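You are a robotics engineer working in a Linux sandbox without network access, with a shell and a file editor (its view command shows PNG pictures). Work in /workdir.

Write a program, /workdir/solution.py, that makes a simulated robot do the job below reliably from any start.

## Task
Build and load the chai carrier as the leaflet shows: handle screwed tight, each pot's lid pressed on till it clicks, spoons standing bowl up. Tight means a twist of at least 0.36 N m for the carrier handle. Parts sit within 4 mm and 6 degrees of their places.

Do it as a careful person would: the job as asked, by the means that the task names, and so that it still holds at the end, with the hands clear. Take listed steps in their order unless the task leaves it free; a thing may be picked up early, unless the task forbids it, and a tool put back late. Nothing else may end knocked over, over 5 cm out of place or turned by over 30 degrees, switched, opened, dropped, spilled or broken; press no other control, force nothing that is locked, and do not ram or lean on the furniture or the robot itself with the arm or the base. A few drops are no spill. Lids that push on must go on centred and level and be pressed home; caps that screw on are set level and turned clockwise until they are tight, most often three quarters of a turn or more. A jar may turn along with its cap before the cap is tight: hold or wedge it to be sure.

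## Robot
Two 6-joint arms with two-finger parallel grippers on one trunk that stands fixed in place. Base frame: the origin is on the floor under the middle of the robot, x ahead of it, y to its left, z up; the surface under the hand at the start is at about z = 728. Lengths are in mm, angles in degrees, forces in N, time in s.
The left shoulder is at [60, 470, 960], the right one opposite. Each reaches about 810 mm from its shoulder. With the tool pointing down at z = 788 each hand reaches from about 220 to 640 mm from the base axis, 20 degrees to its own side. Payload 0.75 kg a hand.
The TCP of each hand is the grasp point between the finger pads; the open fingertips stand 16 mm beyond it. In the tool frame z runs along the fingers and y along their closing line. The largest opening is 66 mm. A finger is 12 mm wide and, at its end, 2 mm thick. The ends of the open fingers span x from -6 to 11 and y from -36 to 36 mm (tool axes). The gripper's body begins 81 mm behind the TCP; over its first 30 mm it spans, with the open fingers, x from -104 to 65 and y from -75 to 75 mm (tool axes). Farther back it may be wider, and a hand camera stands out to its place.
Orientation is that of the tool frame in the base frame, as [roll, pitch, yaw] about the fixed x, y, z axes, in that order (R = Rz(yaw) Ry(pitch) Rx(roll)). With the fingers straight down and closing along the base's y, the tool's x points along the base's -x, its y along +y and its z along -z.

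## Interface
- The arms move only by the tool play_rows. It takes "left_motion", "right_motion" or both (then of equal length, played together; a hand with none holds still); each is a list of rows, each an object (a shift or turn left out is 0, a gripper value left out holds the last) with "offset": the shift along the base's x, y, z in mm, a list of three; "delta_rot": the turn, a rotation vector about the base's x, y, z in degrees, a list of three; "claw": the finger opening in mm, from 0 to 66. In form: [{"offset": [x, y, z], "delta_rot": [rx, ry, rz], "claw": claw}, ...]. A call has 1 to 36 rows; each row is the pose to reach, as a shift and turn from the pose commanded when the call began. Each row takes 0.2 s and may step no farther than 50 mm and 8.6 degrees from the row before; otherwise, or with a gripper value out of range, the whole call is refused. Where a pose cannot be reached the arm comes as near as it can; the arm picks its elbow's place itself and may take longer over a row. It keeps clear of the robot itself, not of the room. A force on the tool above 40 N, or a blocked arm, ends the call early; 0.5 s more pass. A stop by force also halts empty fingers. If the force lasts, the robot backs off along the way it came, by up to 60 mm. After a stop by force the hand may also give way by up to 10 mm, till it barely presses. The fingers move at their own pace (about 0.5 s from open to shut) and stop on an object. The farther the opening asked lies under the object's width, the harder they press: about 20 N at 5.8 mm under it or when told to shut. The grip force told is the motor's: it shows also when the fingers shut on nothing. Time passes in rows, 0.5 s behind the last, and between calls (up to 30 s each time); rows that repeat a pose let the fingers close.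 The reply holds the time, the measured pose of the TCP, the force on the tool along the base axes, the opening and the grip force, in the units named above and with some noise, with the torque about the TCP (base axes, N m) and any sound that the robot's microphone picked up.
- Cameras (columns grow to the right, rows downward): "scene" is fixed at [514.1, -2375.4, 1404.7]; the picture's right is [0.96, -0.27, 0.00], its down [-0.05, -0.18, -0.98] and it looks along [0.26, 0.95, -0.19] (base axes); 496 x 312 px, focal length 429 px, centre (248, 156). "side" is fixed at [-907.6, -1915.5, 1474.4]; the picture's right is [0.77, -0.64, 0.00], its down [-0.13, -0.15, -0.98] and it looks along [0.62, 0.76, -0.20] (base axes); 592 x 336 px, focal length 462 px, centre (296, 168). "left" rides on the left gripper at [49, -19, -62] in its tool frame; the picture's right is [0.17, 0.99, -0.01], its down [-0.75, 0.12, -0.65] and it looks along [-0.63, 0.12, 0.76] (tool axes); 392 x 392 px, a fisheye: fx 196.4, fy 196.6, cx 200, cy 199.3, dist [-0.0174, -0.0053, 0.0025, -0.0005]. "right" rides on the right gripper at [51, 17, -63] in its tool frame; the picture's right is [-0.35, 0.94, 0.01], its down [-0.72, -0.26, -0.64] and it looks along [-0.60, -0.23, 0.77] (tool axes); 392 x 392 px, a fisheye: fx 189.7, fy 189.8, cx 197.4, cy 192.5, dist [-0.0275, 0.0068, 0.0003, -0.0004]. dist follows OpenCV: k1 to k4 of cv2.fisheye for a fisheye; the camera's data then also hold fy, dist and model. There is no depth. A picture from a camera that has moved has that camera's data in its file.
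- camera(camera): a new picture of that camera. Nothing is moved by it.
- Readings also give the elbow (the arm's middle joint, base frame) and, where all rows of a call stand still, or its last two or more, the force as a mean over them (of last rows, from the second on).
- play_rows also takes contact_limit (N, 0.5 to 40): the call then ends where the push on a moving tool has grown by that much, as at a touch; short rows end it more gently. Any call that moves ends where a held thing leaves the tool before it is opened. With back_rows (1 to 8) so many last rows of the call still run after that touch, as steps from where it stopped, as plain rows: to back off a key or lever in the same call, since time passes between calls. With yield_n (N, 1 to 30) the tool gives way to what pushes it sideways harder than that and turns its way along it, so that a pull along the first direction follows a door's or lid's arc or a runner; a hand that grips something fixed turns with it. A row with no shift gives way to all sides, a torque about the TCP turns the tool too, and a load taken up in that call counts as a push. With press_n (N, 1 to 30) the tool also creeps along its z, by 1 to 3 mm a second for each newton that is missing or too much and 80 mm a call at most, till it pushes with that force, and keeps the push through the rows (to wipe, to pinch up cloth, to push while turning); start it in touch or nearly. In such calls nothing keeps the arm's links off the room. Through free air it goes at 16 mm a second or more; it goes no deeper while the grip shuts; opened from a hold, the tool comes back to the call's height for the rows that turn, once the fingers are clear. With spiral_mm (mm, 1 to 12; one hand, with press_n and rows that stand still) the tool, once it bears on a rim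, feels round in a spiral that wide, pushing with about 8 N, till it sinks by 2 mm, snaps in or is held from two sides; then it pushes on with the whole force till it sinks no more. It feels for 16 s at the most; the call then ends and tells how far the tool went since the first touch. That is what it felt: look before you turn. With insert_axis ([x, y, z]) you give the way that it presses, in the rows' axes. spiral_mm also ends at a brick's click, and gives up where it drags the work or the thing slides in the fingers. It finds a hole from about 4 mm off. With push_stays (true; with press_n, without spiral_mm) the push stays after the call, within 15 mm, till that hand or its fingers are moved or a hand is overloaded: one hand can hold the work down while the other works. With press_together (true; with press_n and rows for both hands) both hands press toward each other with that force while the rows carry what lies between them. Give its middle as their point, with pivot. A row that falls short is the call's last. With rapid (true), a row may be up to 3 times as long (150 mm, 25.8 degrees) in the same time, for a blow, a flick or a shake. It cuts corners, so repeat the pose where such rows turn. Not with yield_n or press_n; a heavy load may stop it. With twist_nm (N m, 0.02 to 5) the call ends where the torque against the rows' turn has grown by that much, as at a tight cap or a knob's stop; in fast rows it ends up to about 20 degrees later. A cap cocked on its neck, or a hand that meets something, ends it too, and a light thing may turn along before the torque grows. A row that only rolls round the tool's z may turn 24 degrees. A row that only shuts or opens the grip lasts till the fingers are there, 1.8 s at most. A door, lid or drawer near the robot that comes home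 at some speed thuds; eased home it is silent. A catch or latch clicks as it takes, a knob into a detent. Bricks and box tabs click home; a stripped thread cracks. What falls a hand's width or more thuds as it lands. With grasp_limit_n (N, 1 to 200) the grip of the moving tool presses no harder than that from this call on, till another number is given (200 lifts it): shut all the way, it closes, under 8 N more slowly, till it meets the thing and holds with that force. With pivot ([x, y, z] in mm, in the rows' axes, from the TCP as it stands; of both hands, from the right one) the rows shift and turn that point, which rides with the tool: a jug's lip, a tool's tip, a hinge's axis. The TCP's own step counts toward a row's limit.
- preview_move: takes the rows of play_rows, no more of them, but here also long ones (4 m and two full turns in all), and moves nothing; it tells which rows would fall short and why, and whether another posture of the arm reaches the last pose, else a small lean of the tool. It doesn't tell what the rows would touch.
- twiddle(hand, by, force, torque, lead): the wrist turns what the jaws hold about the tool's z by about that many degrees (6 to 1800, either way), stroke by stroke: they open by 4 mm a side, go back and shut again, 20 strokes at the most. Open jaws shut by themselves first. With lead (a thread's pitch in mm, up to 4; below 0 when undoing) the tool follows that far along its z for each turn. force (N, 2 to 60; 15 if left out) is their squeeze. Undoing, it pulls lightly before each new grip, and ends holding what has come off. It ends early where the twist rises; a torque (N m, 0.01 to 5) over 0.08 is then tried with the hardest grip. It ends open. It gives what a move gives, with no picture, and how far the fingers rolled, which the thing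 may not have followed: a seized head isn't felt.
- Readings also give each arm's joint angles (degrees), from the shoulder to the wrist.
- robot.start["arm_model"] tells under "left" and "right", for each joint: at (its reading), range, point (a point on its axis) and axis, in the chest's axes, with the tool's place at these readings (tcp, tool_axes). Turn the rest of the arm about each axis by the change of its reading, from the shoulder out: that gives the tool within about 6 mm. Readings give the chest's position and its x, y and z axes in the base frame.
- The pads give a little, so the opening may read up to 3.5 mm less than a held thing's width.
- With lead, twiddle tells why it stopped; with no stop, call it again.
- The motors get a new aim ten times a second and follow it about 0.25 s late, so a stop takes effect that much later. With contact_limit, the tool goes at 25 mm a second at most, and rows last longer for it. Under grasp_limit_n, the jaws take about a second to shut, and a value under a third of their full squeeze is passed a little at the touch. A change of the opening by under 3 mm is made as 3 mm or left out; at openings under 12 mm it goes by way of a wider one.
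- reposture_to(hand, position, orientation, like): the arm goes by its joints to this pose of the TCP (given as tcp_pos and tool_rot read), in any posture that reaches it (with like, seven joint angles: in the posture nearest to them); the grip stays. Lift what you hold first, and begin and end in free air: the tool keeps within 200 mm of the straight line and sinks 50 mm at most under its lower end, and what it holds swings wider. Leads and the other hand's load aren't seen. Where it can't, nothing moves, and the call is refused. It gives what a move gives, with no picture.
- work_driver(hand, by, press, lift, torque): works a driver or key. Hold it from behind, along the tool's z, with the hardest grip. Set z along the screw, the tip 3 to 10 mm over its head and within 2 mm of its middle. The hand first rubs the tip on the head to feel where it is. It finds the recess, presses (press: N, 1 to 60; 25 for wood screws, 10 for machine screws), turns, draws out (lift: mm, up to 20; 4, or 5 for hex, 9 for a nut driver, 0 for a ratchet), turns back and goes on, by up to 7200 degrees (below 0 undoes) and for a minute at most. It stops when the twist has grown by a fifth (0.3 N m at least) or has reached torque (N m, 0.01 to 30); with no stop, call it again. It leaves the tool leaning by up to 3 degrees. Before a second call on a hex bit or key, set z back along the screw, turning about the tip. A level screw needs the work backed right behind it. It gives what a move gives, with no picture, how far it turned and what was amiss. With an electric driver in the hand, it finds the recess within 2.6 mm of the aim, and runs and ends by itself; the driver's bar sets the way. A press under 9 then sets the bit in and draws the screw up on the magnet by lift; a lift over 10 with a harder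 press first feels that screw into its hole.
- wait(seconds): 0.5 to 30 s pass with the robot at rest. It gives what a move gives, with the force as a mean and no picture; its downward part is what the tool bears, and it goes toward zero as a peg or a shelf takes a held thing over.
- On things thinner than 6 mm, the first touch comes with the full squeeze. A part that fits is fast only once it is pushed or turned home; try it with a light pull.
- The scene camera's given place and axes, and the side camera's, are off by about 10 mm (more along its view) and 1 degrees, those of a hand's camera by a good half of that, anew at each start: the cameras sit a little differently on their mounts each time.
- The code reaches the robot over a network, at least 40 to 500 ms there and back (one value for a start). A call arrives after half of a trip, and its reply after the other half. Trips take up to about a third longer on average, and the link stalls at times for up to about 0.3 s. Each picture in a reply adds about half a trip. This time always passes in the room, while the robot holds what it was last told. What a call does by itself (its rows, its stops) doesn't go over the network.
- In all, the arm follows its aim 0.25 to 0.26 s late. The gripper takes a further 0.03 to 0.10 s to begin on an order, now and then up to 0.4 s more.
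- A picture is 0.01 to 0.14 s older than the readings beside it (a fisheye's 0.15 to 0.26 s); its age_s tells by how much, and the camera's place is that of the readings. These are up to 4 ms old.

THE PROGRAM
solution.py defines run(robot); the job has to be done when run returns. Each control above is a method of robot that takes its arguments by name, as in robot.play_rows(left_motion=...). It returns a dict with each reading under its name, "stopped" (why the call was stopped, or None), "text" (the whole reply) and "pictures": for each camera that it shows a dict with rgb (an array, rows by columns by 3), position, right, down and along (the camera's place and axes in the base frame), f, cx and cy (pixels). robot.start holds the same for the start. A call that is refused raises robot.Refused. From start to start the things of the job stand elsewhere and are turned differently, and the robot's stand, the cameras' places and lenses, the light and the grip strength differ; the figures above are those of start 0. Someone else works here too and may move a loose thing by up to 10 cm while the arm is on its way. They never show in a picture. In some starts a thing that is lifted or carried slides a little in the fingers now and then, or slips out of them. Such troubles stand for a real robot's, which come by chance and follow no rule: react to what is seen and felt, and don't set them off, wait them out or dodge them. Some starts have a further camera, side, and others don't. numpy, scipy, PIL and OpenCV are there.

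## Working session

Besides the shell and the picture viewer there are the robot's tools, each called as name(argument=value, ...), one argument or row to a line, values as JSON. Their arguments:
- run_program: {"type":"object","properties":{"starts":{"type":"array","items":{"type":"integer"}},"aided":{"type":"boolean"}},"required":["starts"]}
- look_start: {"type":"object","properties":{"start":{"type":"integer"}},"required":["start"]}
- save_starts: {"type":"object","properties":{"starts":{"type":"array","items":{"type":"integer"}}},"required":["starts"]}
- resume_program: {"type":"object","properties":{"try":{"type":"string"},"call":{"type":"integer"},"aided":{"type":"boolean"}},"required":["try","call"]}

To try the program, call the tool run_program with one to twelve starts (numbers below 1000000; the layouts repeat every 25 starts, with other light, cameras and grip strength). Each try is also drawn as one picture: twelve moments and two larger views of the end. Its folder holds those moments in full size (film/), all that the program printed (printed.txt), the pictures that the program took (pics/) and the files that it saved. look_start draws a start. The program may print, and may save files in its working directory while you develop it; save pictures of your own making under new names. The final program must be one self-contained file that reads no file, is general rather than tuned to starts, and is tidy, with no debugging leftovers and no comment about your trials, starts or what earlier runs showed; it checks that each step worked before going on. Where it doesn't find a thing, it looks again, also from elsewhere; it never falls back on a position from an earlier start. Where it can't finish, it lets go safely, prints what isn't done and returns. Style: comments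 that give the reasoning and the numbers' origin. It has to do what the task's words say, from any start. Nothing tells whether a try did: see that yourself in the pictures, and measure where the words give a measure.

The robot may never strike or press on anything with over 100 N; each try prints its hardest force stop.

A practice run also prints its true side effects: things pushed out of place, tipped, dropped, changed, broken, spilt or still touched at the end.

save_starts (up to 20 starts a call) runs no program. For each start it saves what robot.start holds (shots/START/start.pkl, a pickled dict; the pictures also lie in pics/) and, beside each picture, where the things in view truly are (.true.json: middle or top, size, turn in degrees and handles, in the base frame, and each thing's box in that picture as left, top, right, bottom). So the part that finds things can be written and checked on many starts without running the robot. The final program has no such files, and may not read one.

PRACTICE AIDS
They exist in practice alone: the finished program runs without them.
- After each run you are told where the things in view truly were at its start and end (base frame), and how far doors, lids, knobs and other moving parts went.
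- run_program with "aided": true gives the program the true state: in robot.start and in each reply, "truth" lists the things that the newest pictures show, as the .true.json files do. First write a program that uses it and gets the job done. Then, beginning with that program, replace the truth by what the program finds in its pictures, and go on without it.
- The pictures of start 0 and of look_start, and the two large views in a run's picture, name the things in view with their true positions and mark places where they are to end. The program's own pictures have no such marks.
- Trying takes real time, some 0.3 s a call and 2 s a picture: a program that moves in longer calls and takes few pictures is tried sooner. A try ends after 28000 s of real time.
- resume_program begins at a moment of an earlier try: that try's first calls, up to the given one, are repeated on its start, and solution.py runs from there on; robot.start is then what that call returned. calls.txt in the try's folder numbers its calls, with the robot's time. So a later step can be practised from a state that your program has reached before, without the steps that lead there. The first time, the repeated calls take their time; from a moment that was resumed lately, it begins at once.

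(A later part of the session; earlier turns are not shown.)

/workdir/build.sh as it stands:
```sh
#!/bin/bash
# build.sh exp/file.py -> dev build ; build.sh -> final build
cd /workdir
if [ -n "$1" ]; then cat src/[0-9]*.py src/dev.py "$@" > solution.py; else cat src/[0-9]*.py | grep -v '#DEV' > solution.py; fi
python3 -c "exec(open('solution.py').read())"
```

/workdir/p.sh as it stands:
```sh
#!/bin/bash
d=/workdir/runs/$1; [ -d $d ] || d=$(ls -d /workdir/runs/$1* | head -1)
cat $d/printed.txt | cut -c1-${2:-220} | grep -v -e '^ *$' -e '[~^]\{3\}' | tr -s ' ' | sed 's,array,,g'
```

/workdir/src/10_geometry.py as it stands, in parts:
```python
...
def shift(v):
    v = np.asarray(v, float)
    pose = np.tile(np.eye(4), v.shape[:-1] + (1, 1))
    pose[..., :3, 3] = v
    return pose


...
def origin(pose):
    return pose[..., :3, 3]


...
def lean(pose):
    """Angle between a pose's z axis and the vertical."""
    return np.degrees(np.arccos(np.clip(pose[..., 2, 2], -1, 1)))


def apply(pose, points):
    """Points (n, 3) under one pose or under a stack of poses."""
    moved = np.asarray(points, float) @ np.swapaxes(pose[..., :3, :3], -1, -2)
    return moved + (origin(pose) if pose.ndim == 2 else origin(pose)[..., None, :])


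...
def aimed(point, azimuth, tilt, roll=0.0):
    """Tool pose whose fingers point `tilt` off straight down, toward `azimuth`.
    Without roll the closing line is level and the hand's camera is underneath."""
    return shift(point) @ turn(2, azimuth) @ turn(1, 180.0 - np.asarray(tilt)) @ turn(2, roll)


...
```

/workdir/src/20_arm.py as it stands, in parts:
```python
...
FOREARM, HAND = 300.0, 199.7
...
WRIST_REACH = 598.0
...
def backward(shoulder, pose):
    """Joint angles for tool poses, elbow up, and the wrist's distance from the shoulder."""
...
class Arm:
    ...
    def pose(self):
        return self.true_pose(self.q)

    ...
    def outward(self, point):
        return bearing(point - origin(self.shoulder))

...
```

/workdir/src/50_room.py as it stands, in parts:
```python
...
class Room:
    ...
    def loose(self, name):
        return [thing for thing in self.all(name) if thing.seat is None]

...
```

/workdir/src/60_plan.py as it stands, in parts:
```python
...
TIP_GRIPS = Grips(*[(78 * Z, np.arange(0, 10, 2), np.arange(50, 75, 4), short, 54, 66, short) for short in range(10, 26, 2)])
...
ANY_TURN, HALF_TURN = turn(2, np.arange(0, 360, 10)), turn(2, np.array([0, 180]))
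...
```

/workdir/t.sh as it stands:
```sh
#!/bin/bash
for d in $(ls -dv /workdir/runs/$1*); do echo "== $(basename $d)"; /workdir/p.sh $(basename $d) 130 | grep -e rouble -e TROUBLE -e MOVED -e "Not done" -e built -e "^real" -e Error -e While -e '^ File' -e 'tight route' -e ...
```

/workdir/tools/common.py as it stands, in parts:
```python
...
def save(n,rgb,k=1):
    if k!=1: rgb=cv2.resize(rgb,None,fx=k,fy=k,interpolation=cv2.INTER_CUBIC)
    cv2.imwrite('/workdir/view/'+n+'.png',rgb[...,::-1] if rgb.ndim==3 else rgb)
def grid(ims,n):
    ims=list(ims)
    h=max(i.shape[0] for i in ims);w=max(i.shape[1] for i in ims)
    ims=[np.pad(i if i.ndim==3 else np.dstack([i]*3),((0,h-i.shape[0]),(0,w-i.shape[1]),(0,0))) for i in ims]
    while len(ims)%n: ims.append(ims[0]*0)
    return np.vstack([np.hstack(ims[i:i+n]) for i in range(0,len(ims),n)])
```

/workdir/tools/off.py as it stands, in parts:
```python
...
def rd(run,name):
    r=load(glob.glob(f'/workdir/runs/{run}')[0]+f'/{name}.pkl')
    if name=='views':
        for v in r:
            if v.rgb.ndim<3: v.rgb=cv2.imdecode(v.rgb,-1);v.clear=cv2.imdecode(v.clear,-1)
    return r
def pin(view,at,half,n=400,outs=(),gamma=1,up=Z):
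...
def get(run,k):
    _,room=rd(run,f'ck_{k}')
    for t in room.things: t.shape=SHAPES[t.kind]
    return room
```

```bash
cd /workdir && ./p.sh 079_start1000 130 | grep -v "near\|over"; ./build.sh exp/full.py
```

```text
[741/0] PLAN spoon right True 1.87 32.24 32.5 [ 3.3 -0. 86.8] [422.9 8.7 742.7]
[743/1] seen spoon 1.28 [-0.1 -0. 0. 0.2 -0.4 -2.6]
[745/1] at [ 0.1 -0.1 -0.6 0.2 0.2 0.1]
[746/1] width 4.4 [-0.1 0.8 0.1 -0.3 0.2 0. ]
[748/2] hold spoon 0.93 84 [-0.1 -0.7 0.1 -0. -0.8 0.5] 4.4
[748/2] SKIRT
[752/3] hold spoon 0.87 84 [ 0. 0. -0.1 0. 0.1 0.7] 4.4
[752/3] carrier 0.78 215 [-0.7 0.6 0.9 -0.1 -0. -0.3]
[758/3] enter None [-0.2 0.4 -7.3] [5.1 2.5 5. ]
[760/3] down True [ 0.1 -0.2 -2.2] [(([-1.2, 59.1]), 13.0, 1)]
[763/4] carrier 0.78 178 [-0.1 -0.2 0.9 -0.1 -0. 0. ]
[763/4] INSPECT spoon 1.21 1.26 0.58 [-1.9 0.9 -1.1] 0.44 [(([-3.9, 55.9]), 4.0, 5)]
[763/4] spoon shows 1.1
[763/4] CHECKPOINT 16 clock 1285.7
[764/4] PLAN spoon right True 1.02 20.45 20.0 [-1.1 0. 87.3] [307.8 18.5 743. ]
[767/5] seen spoon 1.47 [-0. -0.1 -0. 0.3 -0.1 -0.8]
[769/5] at [-1.3 1. -1.8 -0.1 0.2 0.1]
[770/5] width 4.6 [-1.5 1. -1. -0.4 0. 0. ]
[772/6] hold spoon 0.93 82 [ 0. -0.2 0.1 0. -1. -0.5] 4.4
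[772/6] SKIRT
[776/7] hold spoon 0.94 79 [ 0.1 -0.5 0.2 -0. -0.3 1.6] 4.4
[776/7] carrier 0.91 278 [ 0.4 -0.2 0.6 -0. 0.1 0.2]
[780/7] enter None [ 1.2 0. -7.1] [0.8 4.3 4.2]
[782/7] down True [ 0.1 0. -0.7] [(([ -0.9, -58.3]), 15.0, 0)]
[785/8] carrier 0.93 239 [ 0.2 -0. 0.5 -0.1 0.1 -0.1]
[785/8] INSPECT spoon 0.86 1.56 0.57 [ 2.4 1.8 -0.6] 1.75 [(([ -2.2, -55.4]), 5.0, 3)]
[785/8] spoon shows 1.4
[785/8] CHECKPOINT 17 clock 1323.4
real 84 MB 153 cpu 15
```

run_program(
  starts=[1012,1013,1014,1015,1016,1017,1018,1019,1020,1021,1022,1023],
)

```text
start 1012: the program ran to its end; ended at 1881 s after 929 calls; force stops 0; side effects: none; picture: runs/080_start1012/film.png
truly, at the start (base frame, mm): carrier base middle [555.0, 8.0, 756.0], turned -80.0 degrees; spacer sleeve middle [431.0, -396.0, 745.0], turned -127.0 degrees; ring plate middle [360.0, -7.0, 745.0], turned 99.0 degrees; cutting glass middle [330.0, 217.0, 770.0], turned 150.0 degrees; cutting glass middle [357.0, 328.0, 770.0], turned 14.0 degrees; cutting glass middle [434.0, 241.0, 770.0], turned -159.0 degrees; cutting glass middle [250.0, 322.0, 770.0], turned -171.0 degrees; cutting glass middle [472.0, 321.0, 770.0], turned 152.0 degrees; cutting glass middle [557.0, 275.0, 770.0], turned -164.0 degrees; white sugar pot middle [362.0, -448.0, 763.0], turned 66.0 degrees; green fennel pot middle [443.0, -285.0, 763.0], turned -156.0 degrees; stirring spoon middle [359.0, -290.0, 794.0], turned -71.0 degrees; stirring spoon middle [373.0, -332.0, 794.0], turned -87.0 degrees; carrier handle middle [545.0, -282.0, 740.0], turned 121.0 degrees; white pot lid middle [624.0, -203.0, 741.0], turned 176.0 degrees; green pot lid middle [584.0, -362.0, 741.0], turned -99.0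 degrees
truly, at the end (base frame, mm): carrier base middle [533.0, 10.0, 756.0], turned -84.0 degrees; ring plate middle [532.0, 11.0, 768.0], turned 96.0 degrees; cutting glass middle [578.0, -36.0, 775.0], turned -165.0 degrees; cutting glass middle [557.0, 144.0, 775.0], turned -9.0 degrees; cutting glass middle [499.0, -43.0, 775.0], turned 127.0 degrees; cutting glass middle [478.0, 133.0, 775.0], turned 75.0 degrees; cutting glass middle [487.0, 56.0, 775.0], turned -21.0 degrees; cutting glass middle [567.0, 67.0, 775.0], turned 12.0 degrees; white sugar pot middle [584.0, -113.0, 768.0], turned 123.0 degrees; green fennel pot middle [505.0, -120.0, 768.0], turned -91.0 degrees; stirring spoon middle [472.0, 2.0, 793.0], turned 168.0 degrees; stirring spoon middle [589.0, 15.0, 793.0], turned -78.0 degrees; carrier handle middle [533.0, 10.0, 840.0], turned 41.0 degrees; white pot lid middle [584.0, -113.0, 807.0], turned -172.0 degrees; green pot lid middle [505.0, -120.0, 807.0], turned -26.0 degrees; spoon block middle [358.0, -282.0, 746.0], turned -70.0 degrees

start 1013: the program ran to its end; ended at 1703 s after 937 calls; force stops 0; side effects: none; picture: runs/080_start1013/film.png
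truly, at the start (base frame, mm): carrier base middle [510.0, 25.0, 747.0], turned -88.0 degrees; spacer sleeve middle [428.0, -342.0, 736.0], turned -170.0 degrees; ring plate middle [310.0, 31.0, 737.0], turned 93.0 degrees; cutting glass middle [360.0, -248.0, 762.0], turned -84.0 degrees; cutting glass middle [275.0, 356.0, 762.0], turned -111.0 degrees; cutting glass middle [483.0, 247.0, 762.0], turned -74.0 degrees; cutting glass middle [379.0, 353.0, 762.0], turned -91.0 degrees; cutting glass middle [654.0, 380.0, 762.0], turned 18.0 degrees; cutting glass middle [286.0, 258.0, 762.0], turned -13.0 degrees; white sugar pot middle [434.0, -212.0, 754.0], turned -169.0 degrees; green fennel pot middle [389.0, 264.0, 754.0], turned 142.0 degrees; stirring spoon middle [287.0, -262.0, 785.0], turned -109.0 degrees; stirring spoon middle [284.0, -304.0, 785.0], turned 18.0 degrees; carrier handle middle [225.0, -263.0, 733.0], turned 159.0 degrees; white pot lid middle [510.0, -335.0, 733.0], turned -111.0 degrees; green pot lid middle [595.0, -193.0, 733.0], turned -38.0 degrees
truly, at the end (base frame, mm): carrier base middle [487.0, 31.0, 747.0], turned -87.0 degrees; spacer sleeve middle [487.0, 31.0, 741.0], turned 47.0 degrees; ring plate middle [488.0, 32.0, 760.0], turned -87.0 degrees; cutting glass middle [530.0, -17.0, 767.0], turned -150.0 degrees; cutting glass middle [519.0, 162.0, 767.0], turned -137.0 degrees; cutting glass middle [450.0, -22.0, 767.0], turned -119.0 degrees; cutting glass middle [444.0, 79.0, 767.0], turned 113.0 degrees; cutting glass middle [439.0, 156.0, 767.0], turned -107.0 degrees; cutting glass middle [525.0, 83.0, 767.0], turned 141.0 degrees; white sugar pot middle [535.0, -93.0, 759.0], turned -147.0 degrees; green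 fennel pot middle [453.0, -98.0, 759.0], turned -145.0 degrees; stirring spoon middle [543.0, 33.0, 784.0], turned 94.0 degrees; stirring spoon middle [432.0, 27.0, 784.0], turned -2.0 degrees; carrier handle middle [487.0, 31.0, 832.0], turned -169.0 degrees; white pot lid middle [535.0, -93.0, 799.0], turned -157.0 degrees; green pot lid middle [453.0, -98.0, 799.0], turned 54.0 degrees

start 1014: the program ran to its end; ended at 1162 s after 679 calls; force stops 0; side effects: none; picture: runs/080_start1014/film.png
truly, at the start (base frame, mm): carrier base middle [509.0, 450.0, 759.0], turned -63.0 degrees; spacer sleeve middle [588.0, 46.0, 748.0], turned 68.0 degrees; ring plate middle [318.0, 402.0, 749.0], turned -70.0 degrees; cutting glass middle [464.0, 67.0, 774.0], turned -159.0 degrees; cutting glass middle [237.0, 699.0, 774.0], turned -129.0 degrees; cutting glass middle [565.0, 708.0, 774.0], turned 20.0 degrees; cutting glass middle [489.0, 179.0, 774.0], turned -155.0 degrees; cutting glass middle [443.0, 715.0, 774.0], turned 49.0 degrees; cutting glass middle [244.0, 619.0, 774.0], turned -8.0 degrees; white sugar pot middle [315.0, 693.0, 766.0], turned -65.0 degrees; green fennel pot middle [499.0, 790.0, 766.0], turned 108.0 degrees; stirring spoon middle [342.0, 126.0, 797.0], turned -92.0 degrees; stirring spoon middle [350.0, 82.0, 797.0], turned 164.0 degrees; carrier handle middle [339.0, -17.0, 743.0], turned -114.0 degrees; white pot lid middle [659.0, 109.0, 745.0], turned 99.0 degrees; green pot lid middle [613.0, 219.0, 745.0], turned -135.0 degrees
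truly, at the end (base frame, mm): carrier base middle [508.0, 450.0, 759.0], turned -63.0 degrees; ring plate middle [508.0, 451.0, 772.0], turned 117.0 degrees; cutting glass middle [566.0, 425.0, 779.0], turned -63.0 degrees; cutting glass middle [449.0, 476.0, 779.0], turned 57.0 degrees; cutting glass middle [415.0, 547.0, 779.0], turned 6.0 degrees; cutting glass middle [495.0, 387.0, 779.0], turned 51.0 degrees; cutting glass middle [487.0, 582.0, 779.0], turned -25.0 degrees; cutting glass middle [520.0, 513.0, 779.0], turned 9.0 degrees; white sugar pot middle [599.0, 355.0, 771.0], turned -138.0 degrees; green fennel pot middle [529.0, 318.0, 771.0], turned 44.0 degrees; stirring spoon middle [455.0, 424.0, 796.0], turned -157.0 degrees; carrier handle middle [508.0, 450.0, 844.0], turned -46.0 degrees; white pot lid middle [599.0, 355.0, 811.0], turned -155.0 degrees; green pot lid middle [529.0, 318.0, 811.0], turned -119.0 degrees; plate rest middle [319.0, 404.0, 739.0], turned -73.0 degrees; locking spoon middle [443.0, -219.0, 749.0], turned -76.0 degrees

start 1015: the program ran to its end; ended at 1842 s after 1056 calls; force stops 0; side effects: none; picture: runs/080_start1015/film.png
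truly, at the start (base frame, mm): carrier base middle [566.0, -26.0, 762.0], turned -81.0 degrees; spacer sleeve middle [318.0, -329.0, 751.0], turned -174.0 degrees; ring plate middle [393.0, -46.0, 751.0], turned -81.0 degrees; cutting glass middle [550.0, -244.0, 777.0], turned -111.0 degrees; cutting glass middle [341.0, 325.0, 777.0], turned 64.0 degrees; cutting glass middle [456.0, 175.0, 777.0], turned -10.0 degrees; cutting glass middle [467.0, 296.0, 777.0], turned 129.0 degrees; cutting glass middle [526.0, 239.0, 777.0], turned -13.0 degrees; cutting glass middle [650.0, -239.0, 777.0], turned 42.0 degrees; white sugar pot middle [335.0, 175.0, 769.0], turned 19.0 degrees; green fennel pot middle [664.0, 340.0, 769.0], turned -117.0 degrees; stirring spoon middle [398.0, -319.0, 800.0], turned -108.0 degrees; stirring spoon middle [409.0, -362.0, 800.0], turned -97.0 degrees; carrier handle middle [481.0, -391.0, 746.0], turned 134.0 degrees; white pot lid middle [642.0, -351.0, 747.0], turned -150.0 degrees; green pot lid middle [739.0, -298.0, 747.0], turned 26.0 degrees
truly, at the end (base frame, mm): carrier base middle [561.0, -27.0, 762.0], turned -83.0 degrees; spacer sleeve middle [562.0, -26.0, 756.0], turned -45.0 degrees; ring plate middle [562.0, -26.0, 774.0], turned -83.0 degrees; cutting glass middle [606.0, -70.0, 782.0], turned 36.0 degrees; cutting glass middle [504.0, 96.0, 782.0], turned -29.0 degrees; cutting glass middle [594.0, 27.0, 782.0], turned -142.0 degrees; cutting glass middle [584.0, 105.0, 782.0], turned 95.0 degrees; cutting glass middle [515.0, 18.0, 782.0], turned -129.0 degrees; cutting glass middle [528.0, -80.0, 782.0], turned 92.0 degrees; white sugar pot middle [616.0, -148.0, 774.0], turned 64.0 degrees; green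 fennel pot middle [537.0, -158.0, 774.0], turned 129.0 degrees; stirring spoon middle [504.0, -32.0, 799.0], turned -156.0 degrees; stirring spoon middle [622.0, -20.0, 799.0], turned -63.0 degrees; carrier handle middle [561.0, -27.0, 846.0], turned -164.0 degrees; white pot lid middle [616.0, -148.0, 813.0], turned -136.0 degrees; green pot lid middle [537.0, -158.0, 813.0], turned 132.0 degrees

start 1016: the program ran to its end; ended at 1710 s after 955 calls; force stops 0; side effects: none; picture: runs/080_start1016/film.png
truly, at the start (base frame, mm): carrier base middle [544.0, 133.0, 761.0], turned -86.0 degrees; spacer sleeve middle [568.0, -253.0, 750.0], turned 34.0 degrees; ring plate middle [330.0, 95.0, 750.0], turned 94.0 degrees; cutting glass middle [504.0, -177.0, 776.0], turned -75.0 degrees; cutting glass middle [388.0, 333.0, 776.0], turned 11.0 degrees; cutting glass middle [383.0, 441.0, 776.0], turned 88.0 degrees; cutting glass middle [274.0, 360.0, 776.0], turned -62.0 degrees; cutting glass middle [624.0, 402.0, 776.0], turned -37.0 degrees; cutting glass middle [589.0, -105.0, 776.0], turned 14.0 degrees; white sugar pot middle [505.0, 340.0, 768.0], turned -94.0 degrees; green fennel pot middle [494.0, 448.0, 768.0], turned 167.0 degrees; stirring spoon middle [354.0, -178.0, 799.0], turned -77.0 degrees; stirring spoon middle [367.0, -220.0, 799.0], turned -14.0 degrees; carrier handle middle [386.0, -283.0, 745.0], turned -67.0 degrees; white pot lid middle [429.0, -152.0, 746.0], turned -137.0 degrees; green pot lid middle [674.0, -218.0, 746.0], turned 66.0 degrees
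truly, at the end (base frame, mm): carrier base middle [530.0, 128.0, 761.0], turned -84.0 degrees; ring plate middle [529.0, 128.0, 773.0], turned -84.0 degrees; cutting glass middle [575.0, 82.0, 781.0], turned -68.0 degrees; cutting glass middle [563.0, 183.0, 781.0], turned 138.0 degrees; cutting glass middle [475.0, 250.0, 781.0], turned -35.0 degrees; cutting glass middle [483.0, 172.0, 781.0], turned 124.0 degrees; cutting glass middle [556.0, 259.0, 781.0], turned -80.0 degrees; cutting glass middle [495.0, 74.0, 781.0], turned 41.0 degrees; white sugar pot middle [582.0, 6.0, 773.0], turned -107.0 degrees; green fennel pot middle [502.0, -4.0, 773.0], turned 81.0 degrees; stirring spoon middle [590.0, 137.0, 798.0], turned -82.0 degrees; stirring spoon middle [474.0, 123.0, 798.0], turned -3.0 degrees; carrier handle middle [530.0, 128.0, 845.0], turned -176.0 degrees; white pot lid middle [582.0, 6.0, 812.0], turned 81.0 degrees; green pot lid middle [502.0, -4.0, 812.0], turned 170.0 degrees; blue tiffin tin middle [471.0, -370.0, 757.0], turned 3.0 degrees

start 1017: the program ran to its end; ended at 1746 s after 973 calls; force stops 0; side effects: none; picture: runs/080_start1017/film.png
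truly, at the start (base frame, mm): carrier base middle [556.0, 44.0, 748.0], turned -93.0 degrees; spacer sleeve middle [368.0, -404.0, 737.0], turned 89.0 degrees; ring plate middle [372.0, 23.0, 737.0], turned -88.0 degrees; cutting glass middle [493.0, -358.0, 763.0], turned -33.0 degrees; cutting glass middle [336.0, 348.0, 763.0], turned -64.0 degrees; cutting glass middle [438.0, 237.0, 763.0], turned 177.0 degrees; cutting glass middle [461.0, 359.0, 763.0], turned -6.0 degrees; cutting glass middle [609.0, 266.0, 763.0], turned 24.0 degrees; cutting glass middle [353.0, 247.0, 763.0], turned -168.0 degrees; white sugar pot middle [599.0, 355.0, 755.0], turned -66.0 degrees; green fennel pot middle [611.0, -354.0, 755.0], turned 70.0 degrees; stirring spoon middle [363.0, -253.0, 786.0], turned -164.0 degrees; stirring spoon middle [360.0, -292.0, 786.0], turned -6.0 degrees; carrier handle middle [589.0, -228.0, 732.0], turned 31.0 degrees; white pot lid middle [456.0, -234.0, 733.0], turned 99.0 degrees; green pot lid middle [683.0, -306.0, 733.0], turned -102.0 degrees
truly, at the end (base frame, mm): carrier base middle [549.0, 40.0, 748.0], turned -92.0 degrees; spacer sleeve middle [549.0, 41.0, 742.0], turned 72.0 degrees; ring plate middle [549.0, 40.0, 760.0], turned -91.0 degrees; cutting glass middle [586.0, -9.0, 768.0], turned -38.0 degrees; cutting glass middle [511.0, 169.0, 768.0], turned -174.0 degrees; cutting glass middle [590.0, 90.0, 768.0], turned -154.0 degrees; cutting glass middle [590.0, 168.0, 768.0], turned -47.0 degrees; cutting glass middle [507.0, -11.0, 768.0], turned 92.0 degrees; cutting glass middle [507.0, 89.0, 768.0], turned 21.0 degrees; white sugar pot middle [586.0, -90.0, 760.0], turned -137.0 degrees; green fennel pot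 middle [504.0, -87.0, 760.0], turned 134.0 degrees; stirring spoon middle [491.0, 38.0, 785.0], turned -164.0 degrees; stirring spoon middle [605.0, 38.0, 785.0], turned -76.0 degrees; carrier handle middle [549.0, 40.0, 832.0], turned 174.0 degrees; white pot lid middle [586.0, -90.0, 799.0], turned 94.0 degrees; green pot lid middle [504.0, -87.0, 799.0], turned 8.0 degrees

start 1018: the program ran to its end; ended at 1725 s after 941 calls; force stops 0; side effects: none; picture: runs/080_start1018/film.png
truly, at the start (base frame, mm): carrier base middle [580.0, 32.0, 756.0], turned -85.0 degrees; spacer sleeve middle [411.0, -413.0, 745.0], turned 144.0 degrees; ring plate middle [374.0, -6.0, 745.0], turned 96.0 degrees; cutting glass middle [653.0, 348.0, 771.0], turned -4.0 degrees; cutting glass middle [412.0, 342.0, 771.0], turned -95.0 degrees; cutting glass middle [540.0, 244.0, 771.0], turned 48.0 degrees; cutting glass middle [643.0, -357.0, 771.0], turned 131.0 degrees; cutting glass middle [295.0, 302.0, 771.0], turned -30.0 degrees; cutting glass middle [641.0, -198.0, 771.0], turned 23.0 degrees; white sugar pot middle [295.0, 205.0, 763.0], turned -172.0 degrees; green fennel pot middle [457.0, 272.0, 763.0], turned 157.0 degrees; stirring spoon middle [404.0, -296.0, 794.0], turned -73.0 degrees; stirring spoon middle [415.0, -337.0, 794.0], turned 23.0 degrees; carrier handle middle [543.0, -209.0, 740.0], turned -118.0 degrees; white pot lid middle [566.0, -378.0, 741.0], turned -50.0 degrees; green pot lid middle [717.0, -245.0, 741.0], turned -6.0 degrees
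truly, at the end (base frame, mm): carrier base middle [562.0, 25.0, 756.0], turned -81.0 degrees; spacer sleeve middle [562.0, 25.0, 750.0], turned 114.0 degrees; ring plate middle [562.0, 25.0, 768.0], turned 99.0 degrees; cutting glass middle [501.0, 144.0, 776.0], turned -35.0 degrees; cutting glass middle [581.0, 157.0, 776.0], turned -125.0 degrees; cutting glass middle [594.0, 80.0, 776.0], turned 48.0 degrees; cutting glass middle [609.0, -18.0, 776.0], turned -160.0 degrees; cutting glass middle [514.0, 68.0, 776.0], turned 169.0 degrees; cutting glass middle [531.0, -30.0, 776.0], turned 62.0 degrees; white sugar pot middle [621.0, -97.0, 768.0], turned -54.0 degrees; green fennel pot middle [544.0, -108.0, 768.0], turned -121.0 degrees; stirring spoon middle [621.0, 32.0, 793.0], turned 114.0 degrees; stirring spoon middle [506.0, 15.0, 793.0], turned -19.0 degrees; carrier handle middle [562.0, 25.0, 841.0], turned -170.0 degrees; white pot lid middle [621.0, -97.0, 808.0], turned -21.0 degrees; green pot lid middle [544.0, -108.0, 808.0], turned 120.0 degrees

start 1019: the program ran to its end; ended at 1513 s after 864 calls; force stops 0; side effects: none; picture: runs/080_start1019/film.png
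truly, at the start (base frame, mm): carrier base middle [569.0, 105.0, 744.0], turned -95.0 degrees; spacer sleeve middle [420.0, -238.0, 733.0], turned 127.0 degrees; ring plate middle [369.0, 122.0, 734.0], turned -93.0 degrees; cutting glass middle [731.0, 309.0, 759.0], turned -52.0 degrees; cutting glass middle [434.0, 418.0, 759.0], turned -110.0 degrees; cutting glass middle [537.0, 321.0, 759.0], turned -83.0 degrees; cutting glass middle [516.0, 399.0, 759.0], turned -165.0 degrees; cutting glass middle [362.0, 349.0, 759.0], turned -117.0 degrees; cutting glass middle [358.0, -162.0, 759.0], turned -16.0 degrees; white sugar pot middle [612.0, -135.0, 751.0], turned -22.0 degrees; green fennel pot middle [642.0, 363.0, 751.0], turned 102.0 degrees; stirring spoon middle [276.0, -191.0, 782.0], turned 179.0 degrees; stirring spoon middle [270.0, -232.0, 782.0], turned -61.0 degrees; carrier handle middle [542.0, -268.0, 730.0], turned 152.0 degrees; white pot lid middle [609.0, -257.0, 730.0], turned -19.0 degrees; green pot lid middle [433.0, -119.0, 730.0], turned 8.0 degrees
truly, at the end (base frame, mm): carrier base middle [555.0, 105.0, 744.0], turned -91.0 degrees; spacer sleeve middle [555.0, 105.0, 738.0], turned -165.0 degrees; ring plate middle [554.0, 105.0, 757.0], turned 89.0 degrees; cutting glass middle [517.0, 235.0, 764.0], turned 136.0 degrees; cutting glass middle [596.0, 233.0, 764.0], turned -162.0 degrees; cutting glass middle [513.0, 55.0, 764.0], turned -95.0 degrees; cutting glass middle [513.0, 156.0, 764.0], turned 14.0 degrees; cutting glass middle [596.0, 152.0, 764.0], turned 41.0 degrees; cutting glass middle [592.0, 54.0, 764.0], turned -48.0 degrees; white sugar pot middle [592.0, -25.0, 756.0], turned 46.0 degrees; green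 fennel pot middle [510.0, -23.0, 756.0], turned 19.0 degrees; stirring spoon middle [494.0, 109.0, 781.0], turned 52.0 degrees; stirring spoon middle [615.0, 102.0, 781.0], turned -78.0 degrees; carrier handle middle [555.0, 105.0, 829.0], turned -177.0 degrees; white pot lid middle [592.0, -25.0, 796.0], turned 6.0 degrees; green pot lid middle [510.0, -23.0, 796.0], turned 6.0 degrees

start 1020: the program ran to its end; ended at 1549 s after 890 calls; force stops 0; side effects: none; picture: runs/080_start1020/film.png
truly, at the start (base frame, mm): carrier base middle [592.0, -99.0, 757.0], turned -91.0 degrees; spacer sleeve middle [677.0, -355.0, 746.0], turned -56.0 degrees; ring plate middle [405.0, -137.0, 747.0], turned -94.0 degrees; cutting glass middle [380.0, 138.0, 772.0], turned -8.0 degrees; cutting glass middle [395.0, 245.0, 772.0], turned -136.0 degrees; cutting glass middle [580.0, -492.0, 772.0], turned -1.0 degrees; cutting glass middle [522.0, 261.0, 772.0], turned 24.0 degrees; cutting glass middle [614.0, -379.0, 772.0], turned -39.0 degrees; cutting glass middle [594.0, 113.0, 772.0], turned 138.0 degrees; white sugar pot middle [677.0, 223.0, 764.0], turned 165.0 degrees; green fennel pot middle [455.0, 122.0, 764.0], turned -161.0 degrees; stirring spoon middle [423.0, -414.0, 795.0], turned -131.0 degrees; stirring spoon middle [423.0, -460.0, 795.0], turned -169.0 degrees; carrier handle middle [383.0, -388.0, 744.0], turned -39.0 degrees; white pot lid middle [663.0, -450.0, 743.0], turned -120.0 degrees; green pot lid middle [531.0, -378.0, 743.0], turned -82.0 degrees
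truly, at the end (base frame, mm): carrier base middle [587.0, -111.0, 757.0], turned -97.0 degrees; ring plate middle [587.0, -112.0, 770.0], turned 83.0 degrees; cutting glass middle [553.0, -58.0, 777.0], turned -85.0 degrees; cutting glass middle [560.0, 20.0, 777.0], turned 127.0 degrees; cutting glass middle [619.0, -166.0, 777.0], turned 121.0 degrees; cutting glass middle [640.0, 11.0, 777.0], turned -14.0 degrees; cutting glass middle [541.0, -156.0, 777.0], turned 175.0 degrees; cutting glass middle [631.0, -67.0, 777.0], turned 92.0 degrees; white sugar pot middle [610.0, -242.0, 769.0], turned 117.0 degrees; green fennel pot middle [531.0, -235.0, 769.0], turned -128.0 degrees; stirring spoon middle [527.0, -104.0, 794.0], turned -180.0 degrees; stirring spoon middle [643.0, -116.0, 794.0], turned -38.0 degrees; carrier handle middle [587.0, -111.0, 842.0], turned 19.0 degrees; white pot lid middle [610.0, -242.0, 809.0], turned -110.0 degrees; green pot lid middle [531.0, -235.0, 809.0], turned -79.0 degrees; spoon block middle [420.0, -408.0, 747.0], turned -89.0 degrees

start 1021: the program ran to its end; ended at 1698 s after 848 calls; force stops 0; side effects: none; picture: runs/080_start1021/film.png
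truly, at the start (base frame, mm): carrier base middle [588.0, -49.0, 748.0], turned -100.0 degrees; spacer sleeve middle [285.0, -442.0, 737.0], turned 95.0 degrees; ring plate middle [395.0, -22.0, 737.0], turned 64.0 degrees; cutting glass middle [421.0, 232.0, 762.0], turned 120.0 degrees; cutting glass middle [348.0, 328.0, 762.0], turned -55.0 degrees; cutting glass middle [615.0, 165.0, 762.0], turned 84.0 degrees; cutting glass middle [490.0, 312.0, 762.0], turned -165.0 degrees; cutting glass middle [773.0, 147.0, 762.0], turned -82.0 degrees; cutting glass middle [723.0, 265.0, 762.0], turned -8.0 degrees; white sugar pot middle [509.0, -276.0, 755.0], turned -17.0 degrees; green fennel pot middle [432.0, -308.0, 755.0], turned 58.0 degrees; stirring spoon middle [308.0, -285.0, 786.0], turned -97.0 degrees; stirring spoon middle [301.0, -327.0, 786.0], turned 22.0 degrees; carrier handle middle [431.0, -380.0, 732.0], turned 87.0 degrees; white pot lid middle [608.0, -308.0, 733.0], turned -35.0 degrees; green pot lid middle [647.0, -422.0, 733.0], turned 5.0 degrees
truly, at the end (base frame, mm): carrier base middle [579.0, -57.0, 748.0], turned -100.0 degrees; ring plate middle [580.0, -56.0, 760.0], turned 80.0 degrees; cutting glass middle [530.0, -99.0, 767.0], turned 49.0 degrees; cutting glass middle [548.0, 2.0, 767.0], turned 124.0 degrees; cutting glass middle [610.0, -113.0, 767.0], turned -147.0 degrees; cutting glass middle [627.0, -15.0, 767.0], turned -115.0 degrees; cutting glass middle [773.0, 147.0, 762.0], turned -82.0 degrees; cutting glass middle [640.0, 64.0, 767.0], turned -109.0 degrees; white sugar pot middle [509.0, -276.0, 755.0], turned -17.0 degrees; green fennel pot middle [432.0, -308.0, 755.0], turned 58.0 degrees; stirring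 spoon middle [308.0, -285.0, 786.0], turned -97.0 degrees; stirring spoon middle [301.0, -327.0, 786.0], turned 22.0 degrees; carrier handle middle [579.0, -57.0, 832.0], turned -167.0 degrees; white pot lid middle [608.0, -308.0, 733.0], turned -35.0 degrees; green pot lid middle [647.0, -422.0, 733.0], turned 5.0 degrees; blue tiffin tin middle [430.0, -486.0, 744.0], turned 21.0 degrees

start 1022: the program ran to its end; ended at 1568 s after 908 calls; force stops 0; side effects: none; picture: runs/080_start1022/film.png
truly, at the start (base frame, mm): carrier base middle [605.0, 31.0, 762.0], turned -89.0 degrees; spacer sleeve middle [493.0, -366.0, 751.0], turned -130.0 degrees; ring plate middle [427.0, 13.0, 751.0], turned 94.0 degrees; cutting glass middle [328.0, 251.0, 776.0], turned -71.0 degrees; cutting glass middle [344.0, 334.0, 776.0], turned -171.0 degrees; cutting glass middle [447.0, 256.0, 776.0], turned -25.0 degrees; cutting glass middle [568.0, 302.0, 776.0], turned -177.0 degrees; cutting glass middle [663.0, 298.0, 776.0], turned 29.0 degrees; cutting glass middle [560.0, -208.0, 776.0], turned -107.0 degrees; white sugar pot middle [457.0, 347.0, 769.0], turned -79.0 degrees; green fennel pot middle [403.0, -401.0, 769.0], turned 117.0 degrees; stirring spoon middle [315.0, -299.0, 800.0], turned -27.0 degrees; stirring spoon middle [312.0, -344.0, 800.0], turned -139.0 degrees; carrier handle middle [432.0, -282.0, 746.0], turned -25.0 degrees; white pot lid middle [711.0, -302.0, 747.0], turned 7.0 degrees; green pot lid middle [607.0, -336.0, 747.0], turned -89.0 degrees
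truly, at the end (base frame, mm): carrier base middle [594.0, 29.0, 762.0], turned -93.0 degrees; spacer sleeve middle [593.0, 29.0, 756.0], turned -129.0 degrees; ring plate middle [594.0, 30.0, 774.0], turned 87.0 degrees; cutting glass middle [636.0, 78.0, 781.0], turned 76.0 degrees; cutting glass middle [639.0, 157.0, 781.0], turned 156.0 degrees; cutting glass middle [550.0, -20.0, 781.0], turned -78.0 degrees; cutting glass middle [556.0, 83.0, 781.0], turned 110.0 degrees; cutting glass middle [558.0, 161.0, 781.0], turned -93.0 degrees; cutting glass middle [629.0, -21.0, 781.0], turned 29.0 degrees; white sugar pot middle [625.0, -101.0, 774.0], turned -23.0 degrees; green fennel pot middle [546.0, -96.0, 774.0], turned 93.0 degrees; stirring spoon middle [648.0, 30.0, 799.0], turned 107.0 degrees; stirring spoon middle [537.0, 30.0, 799.0], turned 148.0 degrees; carrier handle middle [594.0, 29.0, 846.0], turned 54.0 degrees; white pot lid middle [625.0, -101.0, 813.0], turned 101.0 degrees; green pot lid middle [546.0, -96.0, 813.0], turned -57.0 degrees

start 1023: the program ran to its end; ended at 1675 s after 926 calls; force stops 0; side effects: none; picture: runs/080_start1023/film.png
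truly, at the start (base frame, mm): carrier base middle [564.0, -110.0, 748.0], turned -87.0 degrees; spacer sleeve middle [448.0, -389.0, 737.0], turned -103.0 degrees; ring plate middle [383.0, -107.0, 737.0], turned 89.0 degrees; cutting glass middle [377.0, 104.0, 762.0], turned 78.0 degrees; cutting glass middle [321.0, 161.0, 762.0], turned -96.0 degrees; cutting glass middle [590.0, 107.0, 762.0], turned -9.0 degrees; cutting glass middle [461.0, 231.0, 762.0], turned 89.0 degrees; cutting glass middle [612.0, -325.0, 762.0], turned 0.0 degrees; cutting glass middle [428.0, -514.0, 762.0], turned -65.0 degrees; white sugar pot middle [606.0, 183.0, 755.0], turned 63.0 degrees; green fennel pot middle [473.0, 92.0, 755.0], turned 87.0 degrees; stirring spoon middle [354.0, -387.0, 786.0], turned -7.0 degrees; stirring spoon middle [357.0, -433.0, 786.0], turned 166.0 degrees; carrier handle middle [288.0, -349.0, 727.0], turned 144.0 degrees; white pot lid middle [715.0, -415.0, 733.0], turned 117.0 degrees; green pot lid middle [531.0, -448.0, 733.0], turned -40.0 degrees
truly, at the end (base frame, mm): carrier base middle [550.0, -102.0, 748.0], turned -89.0 degrees; spacer sleeve middle [550.0, -103.0, 742.0], turned -176.0 degrees; ring plate middle [550.0, -103.0, 760.0], turned -89.0 degrees; cutting glass middle [507.0, -55.0, 767.0], turned -51.0 degrees; cutting glass middle [586.0, 27.0, 767.0], turned -25.0 degrees; cutting glass middle [587.0, -54.0, 767.0], turned -5.0 degrees; cutting glass middle [506.0, 24.0, 767.0], turned -10.0 degrees; cutting glass middle [509.0, -153.0, 767.0], turned -48.0 degrees; cutting glass middle [589.0, -150.0, 767.0], turned -154.0 degrees; white sugar pot middle [592.0, -230.0, 760.0], turned 33.0 degrees; green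 fennel pot middle [511.0, -231.0, 760.0], turned 158.0 degrees; stirring spoon middle [490.0, -103.0, 785.0], turned -169.0 degrees; carrier handle middle [550.0, -102.0, 832.0], turned -170.0 degrees; white pot lid middle [592.0, -230.0, 799.0], turned -123.0 degrees; green pot lid middle [511.0, -231.0, 799.0], turned -3.0 degrees; spoon block middle [354.0, -382.0, 738.0], turned -85.0 degrees
```

```bash
cd /workdir; ./t.sh 080 10
```

```text
== 080_start1012
The carrier is built and loaded.
real 2393 MB 699 cpu 204
== 080_start1013
Trouble with the handle screwed on tight: no hand can get at the handle.
[224/65] TROUBLE Trouble at screw_on_handle>insert>fetch>pick>grasp>get_ready
Trouble with the white lid pressed on: the white lid is not where it should be.
[686/114] TROUBLE Trouble at insert>fetch>pick>grasp>look_closely
The carrier is built and loaded.
real 2269 MB 701 cpu 192
== 080_start1014
The carrier is built and loaded.
real 1417 MB 357 cpu 120
== 080_start1015
The carrier is built and loaded.
real 2438 MB 850 cpu 224
== 080_start1016
Trouble with the white lid pressed on: the white lid is not where it should be.
[699/111] TROUBLE Trouble at insert>fetch>pick>grasp>look_closely
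The carrier is built and loaded.
real 2216 MB 640 cpu 186
== 080_start1017
Trouble with the sleeve on the stud: the right arm cannot reach [556. 44. 760.].
[105/41] TROUBLE Trouble at insert>lower>move
[649/105] robot says {'stopped': 'stopped in row 6 (right hand): the held thing left the tool; the commanded pose is now the me
Trouble with the plate's rest out of the way: the rest has slipped out of the fingers.
[649/105] TROUBLE Trouble at clear_way>move_rest>put_down>travel>_devfollow>follow>play
The carrier is built and loaded.
real 2317 MB 701 cpu 214
== 080_start1018
The carrier is built and loaded.
real 2316 MB 862 cpu 187
== 080_start1019
Trouble with the handle screwed on tight: the handle cannot be placed as it is held.
[236/70] TROUBLE Trouble at screw_on_handle>insert>hover>best_place
The carrier is built and loaded.
real 2105 MB 793 cpu 211
== 080_start1020
The carrier is built and loaded.
real 2181 MB 763 cpu 179
== 080_start1021
Trouble with the handle screwed on tight: no hand can get at the handle.
[202/62] TROUBLE Trouble at screw_on_handle>insert>fetch>pick>grasp>get_ready
Trouble with glass 6 in its hole: no hand can get at the glass.
[598/98] TROUBLE Trouble at insert>fetch>pick>grasp>get_ready
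Trouble with glass 6 in its hole: no hand can get at the glass.
[611/102] TROUBLE Trouble at insert>fetch>pick>grasp>get_ready
Trouble with glass 6 in its hole: no hand can get at the glass.
[662/123] TROUBLE Trouble at insert>fetch>pick>grasp>get_ready
Trouble with glass 6 in its hole: no hand can get at the glass.
[713/144] TROUBLE Trouble at insert>fetch>pick>grasp>get_ready
== 080_start1022
Trouble with the green pot in its hole: the green pot is not where it should be.
[655/106] TROUBLE Trouble at insert>fetch>pick>grasp>look_closely
The carrier is built and loaded.
real 2077 MB 1087 cpu 164
== 080_start1023
[614/103] robot says {'stopped': 'stopped in row 7 (right hand): the held thing left the tool; the commanded pose is now the me
Trouble with the white pot in its hole: the white pot has slipped out of the fingers.
[614/103] TROUBLE Trouble at insert>fetch>pick>move>_devfollow>follow>play
The carrier is built and loaded.
real 2134 MB 714 cpu 205
```

```bash
cd /workdir && sed -n 1,18p src/60_plan.py; sed -n 43,50p src/60_plan.py; ./p.sh 080_start1021 150 | sed -n '/CHECKPOINT 8/,$p' | grep -v "near\|over\|enter" | head -60
```

```text
# --------------------------------------------------------------------------------------
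# Choosing how to hold a thing, so that one grip serves both to take and to place it.
# --------------------------------------------------------------------------------------
class Grips:
    """Tool poses in a thing's axes, each with its cost, the width between the pads, and
    the opening to come with. `ends` are the same grips at the time of placing."""

    def __init__(self, *families):
        self.families, rows = families, []
        for point, azimuths, tilts, short, width, opening, cost, *rolled in families:
            azimuth, tilt, roll = combos(azimuths, tilts, (0, 180))
            # The pads' middle line lies 2.5 mm off the TCP.
            poses = aimed(point, azimuth, tilt, roll + sum(rolled)) @ shift([-2.5, 0, -short])
            rows.append((poses, cost + (tilt / 50)**2, 0 * tilt + width, 0 * tilt + opening))
        self.poses, self.costs, self.widths, self.openings = map(np.concatenate, zip(*rows))
        self.ends = self


# A glass at the limit of the reach is taken with as much of the tips as gets past its middle.
TIP_GRIPS = Grips(*[(78 * Z, np.arange(0, 10, 2), np.arange(50, 75, 4), short, 54, 66, short) for short in range(10, 26, 2)])
# A part that has toppled may also be taken by its middle, to be turned round as it lies.
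TOPPLED_GRIPS = {kind: Grips(*GRIPS[kind].families, (z * Z, [0], np.arange(63, 141, 7), short, width, opening, 0))
                 for kind, z, short, width, opening in (("glass", 48, 2, 50.5, 66), ("pot", 38, 2, 49.5, 66), ("sleeve", 17, 10, 22, 40))}
# A spoon lies so low that only the fingers' lower corners get past its stem, by 2.3 mm.
TOPPLED_GRIPS["spoon"] = Grips(*[(z * Z, [90], (90 - slant, 90 + slant), 13.7 + slant / 10, 6, 20, slant / 30)
                                 for z in (60, 76) for slant in range(0, 36, 7)])
[566/94] CHECKPOINT 8 clock 1099.1
[567/94] PLAN glass left True 1.64 41.99 42.0 [ 1.8 -0.3 73.7] [460.7 86.6 723.7]
[571/95] seen glass 2.17 [ 0.9 0.9 0.5 -0. -0. 0. ]
[573/95] at [ 0.7 -0.6 -0.3 -0. -0.2 -0. ]
[574/95] width 51.4 [ 0.4 -0.2 0.1 0.1 -0.1 -0. ]
[576/96] hold glass 0.72 83 [-0.6 0.3 -0. -0. -0. 0. ] 51.4
[579/97] hold glass 0.82 84 [ 0.2 0.3 -0.1 -0. 0. 0. ] 51.4
[579/97] carrier 0.81 316 [ 1. 0.6 0.9 -0.3 0. -0.1]
[595/97] down True [-0.7 0.2 -0.1] None
[598/98] carrier 0.76 304 [ 0.2 -0.2 0.7 -0.3 -0. 0. ]
[598/98] INSPECT glass 1.94 2.08 0.68 [-0.9 0.1 0.3] 0.58 None
[598/98] CHECKPOINT 9 clock 1158.0
Trouble with glass 6 in its hole: no hand can get at the glass.
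[598/98] TROUBLE Trouble at insert>fetch>pick>grasp>get_ready
[603/99] carrier 0.86 280 [-0.8 0.2 0.6 0.2 0.1 0.1]
[611/102] looked again []
Trouble with glass 6 in its hole: no hand can get at the glass.
[611/102] TROUBLE Trouble at insert>fetch>pick>grasp>get_ready
[617/103] carrier 0.86 279 [-0. 0.1 0.4 0.1 0. -0. ]
[662/123] looked again []
Trouble with glass 6 in its hole: no hand can get at the glass.
[662/123] TROUBLE Trouble at insert>fetch>pick>grasp>get_ready
[667/124] carrier 0.85 286 [ 0.2 -0.2 0.5 0.2 -0.1 -0. ]
[713/144] looked again []
Trouble with glass 6 in its hole: no hand can get at the glass.
[713/144] TROUBLE Trouble at insert>fetch>pick>grasp>get_ready
[718/145] carrier 0.86 284 [-0.2 0.1 0.2 0.2 0. -0. ]
[763/165] looked again []
Trouble with glass 6 in its hole: no hand can get at the glass.
[763/165] TROUBLE Trouble at insert>fetch>pick>grasp>get_ready
[767/165] PLAN rest left True 1.45 15.99 16.0 [-89. -24.1 19.3] [463.3 275.1 719.1]
[770/166] seen rest 2.1 [ 0.4 -0.5 1. -0. 0. -0.2]
[772/166] at [-0.4 0.3 -0.7 0.2 0. -0. ]
[773/166] width 10.8 [-1.4 0.5 -0.5 -0.1 -0.2 -0.3]
[775/167] hold rest 0.82 91 [ 0. 0.3 -0.7 -0.3 -0.9 -0.3] 10.8
[778/168] hold rest 0.91 93 [-0.1 0.5 -0.6 -0.3 -0.7 -0.2] 10.8
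[780/168] put [ 1.5 -0.2 -0.8]
[783/169] seen rest 2.11 [ 1.6 -0.8 -0.7 -0. 0. 0.1]
[783/169] PUSH right 0.58 -13.04 192.44 -0.6 7.0 60.0 [ 1.9 -86.2 4.6]
[791/169] towed [-7.4 0.5 -1.2 0.1 -0.2 -0.4] [] []
[796/170] carrier 0.81 328 [ 3. 0. 0.5 0.1 0. -1.9]
[796/170] PUSH right 0.71 -12.94 148.99 0.99 21.0 70.0 [ 5.6 -87.6 3. ]
[802/170] towed [ 1.2 0.3 0.9 -0.3 0.4 0.2] [] []
[807/171] carrier 0.79 337 [-1.3 -1.9 0.5 0.2 0.1 1.6]
[807/171] PUSH right 0.97 -6.58 99.41 -0.25 28.0 80.0 [ 2.5 -87.6 2. ]
[813/171] towed [ 2.2 2.4 3.4 -0.3 -0.1 0.5] [] []
[818/172] carrier 0.81 343 [-1.1 -1. 0.7 0.2 0.1 1.9]
[818/172] PUSH right 1.01 -4.99 47.53 -1.64 14.0 140.0 [ 2.8 -83. 5.1]
[823/172] towed [-1.2 -5. 0.6 0.1 -0.5 0.4] [] []
[827/173] carrier 0.82 349 [ 2.3 -1.9 0.9 0.2 0.1 -1.7]
[829/173] PLAN rest left True 0.87 0.01 0.0 [-89. -21.5 19. ] [397.9 -25.1 719.1]
[832/174] seen rest 1.41 [-0.2 -0.7 -0.1 -0. 0. -0.2]
[834/174] at [-0.6 0.4 -1.4 -0.1 -0.1 0.3]
[835/174] width 10.8 [-0.2 0.4 -1.4 -0.2 0.1 0.1]
[837/175] hold rest 0.89 82 [ 2.5 0.7 0.4 -0.3 -1.7 -0.1] 10.8
[840/176] hold rest 0.9 81 [ 2.5 0.6 0.1 -0.2 -1.5 0.2] 10.8
[842/176] put [ 1.6 -0.9 -0.3]
[845/177] seen rest 1.81 [-0.8 -1.1 -0.9 0. -0. 0.1]
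[845/177] CHECKPOINT 10 clock 1688.4
[845/177] CHECKPOINT 11 clock 1688.4
```

```bash
cd /workdir && sed -n 92,142p src/10_geometry.py; grep -n -A16 "^FINGER\b\|^FINGER =" src/*.py | head -40; cd tools; cat > x.py <<'E'
from off import *
run='080_start1021'
room=get(run,9);g=room.loose('glass')[0];arm=room.arms[0]
print(g.middle,room.table,origin(arm.shoulder),lean(arm.shoulder),arm.zeros,WRIST_REACH,HAND)
P=(g.pose@ANY_TURN)[:,None]@TIP_GRIPS.poses
q,far=backward(arm.shoulder,P)
i=np.unravel_index(far.argmin(),far.shape);print(far.min(),q[i],180-lean(P[i]),origin(TIP_GRIPS.poses[i[1]]))
for t in range(50,95,4):
    p=aimed(apply(g.pose,78*Z),arm.outward(g.middle),t)@shift([-2.5,0,-16]);print(t,backward(arm.shoulder,p)[1]-WRIST_REACH,backward(arm.shoulder,shift(52*Z)@p)[1]-WRIST_REACH)
V=rd(run,'views');save('a',grid([pin(V[i],g.middle,200,500) for i in (99,100,101)],3))
E
python3 x.py
```

```text
def axis_of(pose, index=2):
    return pose[..., :3, index]


def lean(pose):
    """Angle between a pose's z axis and the vertical."""
    return np.degrees(np.arccos(np.clip(pose[..., 2, 2], -1, 1)))


def apply(pose, points):
    """Points (n, 3) under one pose or under a stack of poses."""
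    moved = np.asarray(points, float) @ np.swapaxes(pose[..., :3, :3], -1, -2)
    return moved + (origin(pose) if pose.ndim == 2 else origin(pose)[..., None, :])


def frame(point, z_axis, x_hint):
    """Pose at a point with the given z axis and its x axis as near the hint as can be."""
    z = unit(np.asarray(z_axis, float))
    y = unit(np.cross(z, x_hint))
    pose = shift(point)
    pose[:3, :3] = np.c_[np.cross(y, z), y, z]
    return pose


def between(a, b, part):
    return a @ twist(untwist(inv(a) @ b) * part)


def aimed(point, azimuth, tilt, roll=0.0):
    """Tool pose whose fingers point `tilt` off straight down, toward `azimuth`.
    Without roll the closing line is level and the hand's camera is underneath."""
    return shift(point) @ turn(2, azimuth) @ turn(1, 180.0 - np.asarray(tilt)) @ turn(2, roll)


def slopes_of(function, values, step=0.01):
    """A function's value and its derivatives, the latter along a new last axis."""
    nudged = [function(values + step * row) for row in np.eye(len(values))]
    here = function(values)
    return here, np.stack([(n - here) / step for n in nudged], -1)


def combos(*ranges):
    """Every combination of the ranges' values, as one flat array per range."""
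    return [g.ravel().astype(float) for g in np.meshgrid(*ranges, indexing="ij")]


def box(xs, ys, zs):
    return np.c_[tuple(combos(xs, ys, zs))]


[778.81 142.14 760.48] 719.0770127778231 [ 58.61 472.68 961.54] 0.33810769108318917 [-0.67  0.01 -0.29  0.32 -2.61 -0.42] 598.0 199.7
586.4115559114308 [-24.86  74.41  40.48 174.7    9.26   5.15] 74.02873622491853 [-23.63  -2.48  82.21]
50 31.27831619973381 31.361046801516864
54 22.464504580038238 21.562462884944466
58 14.784644481557962 12.81790775502202
62 8.319881816967609 5.216675565662854
66 3.141359153384201 -1.1598808586190898
70 -0.6919658678615406 -6.2406673844998295
74 -3.1352736300868855 -9.967076651477782
78 -4.159457519378634 -12.294971684733127
82 -3.7521892425911574 -13.196269528652124
86 -1.9183802543126376 -12.659989730704638
90 1.3200028016514125 -10.692673037094437
94 5.924751707894075 -7.318131393519366
```

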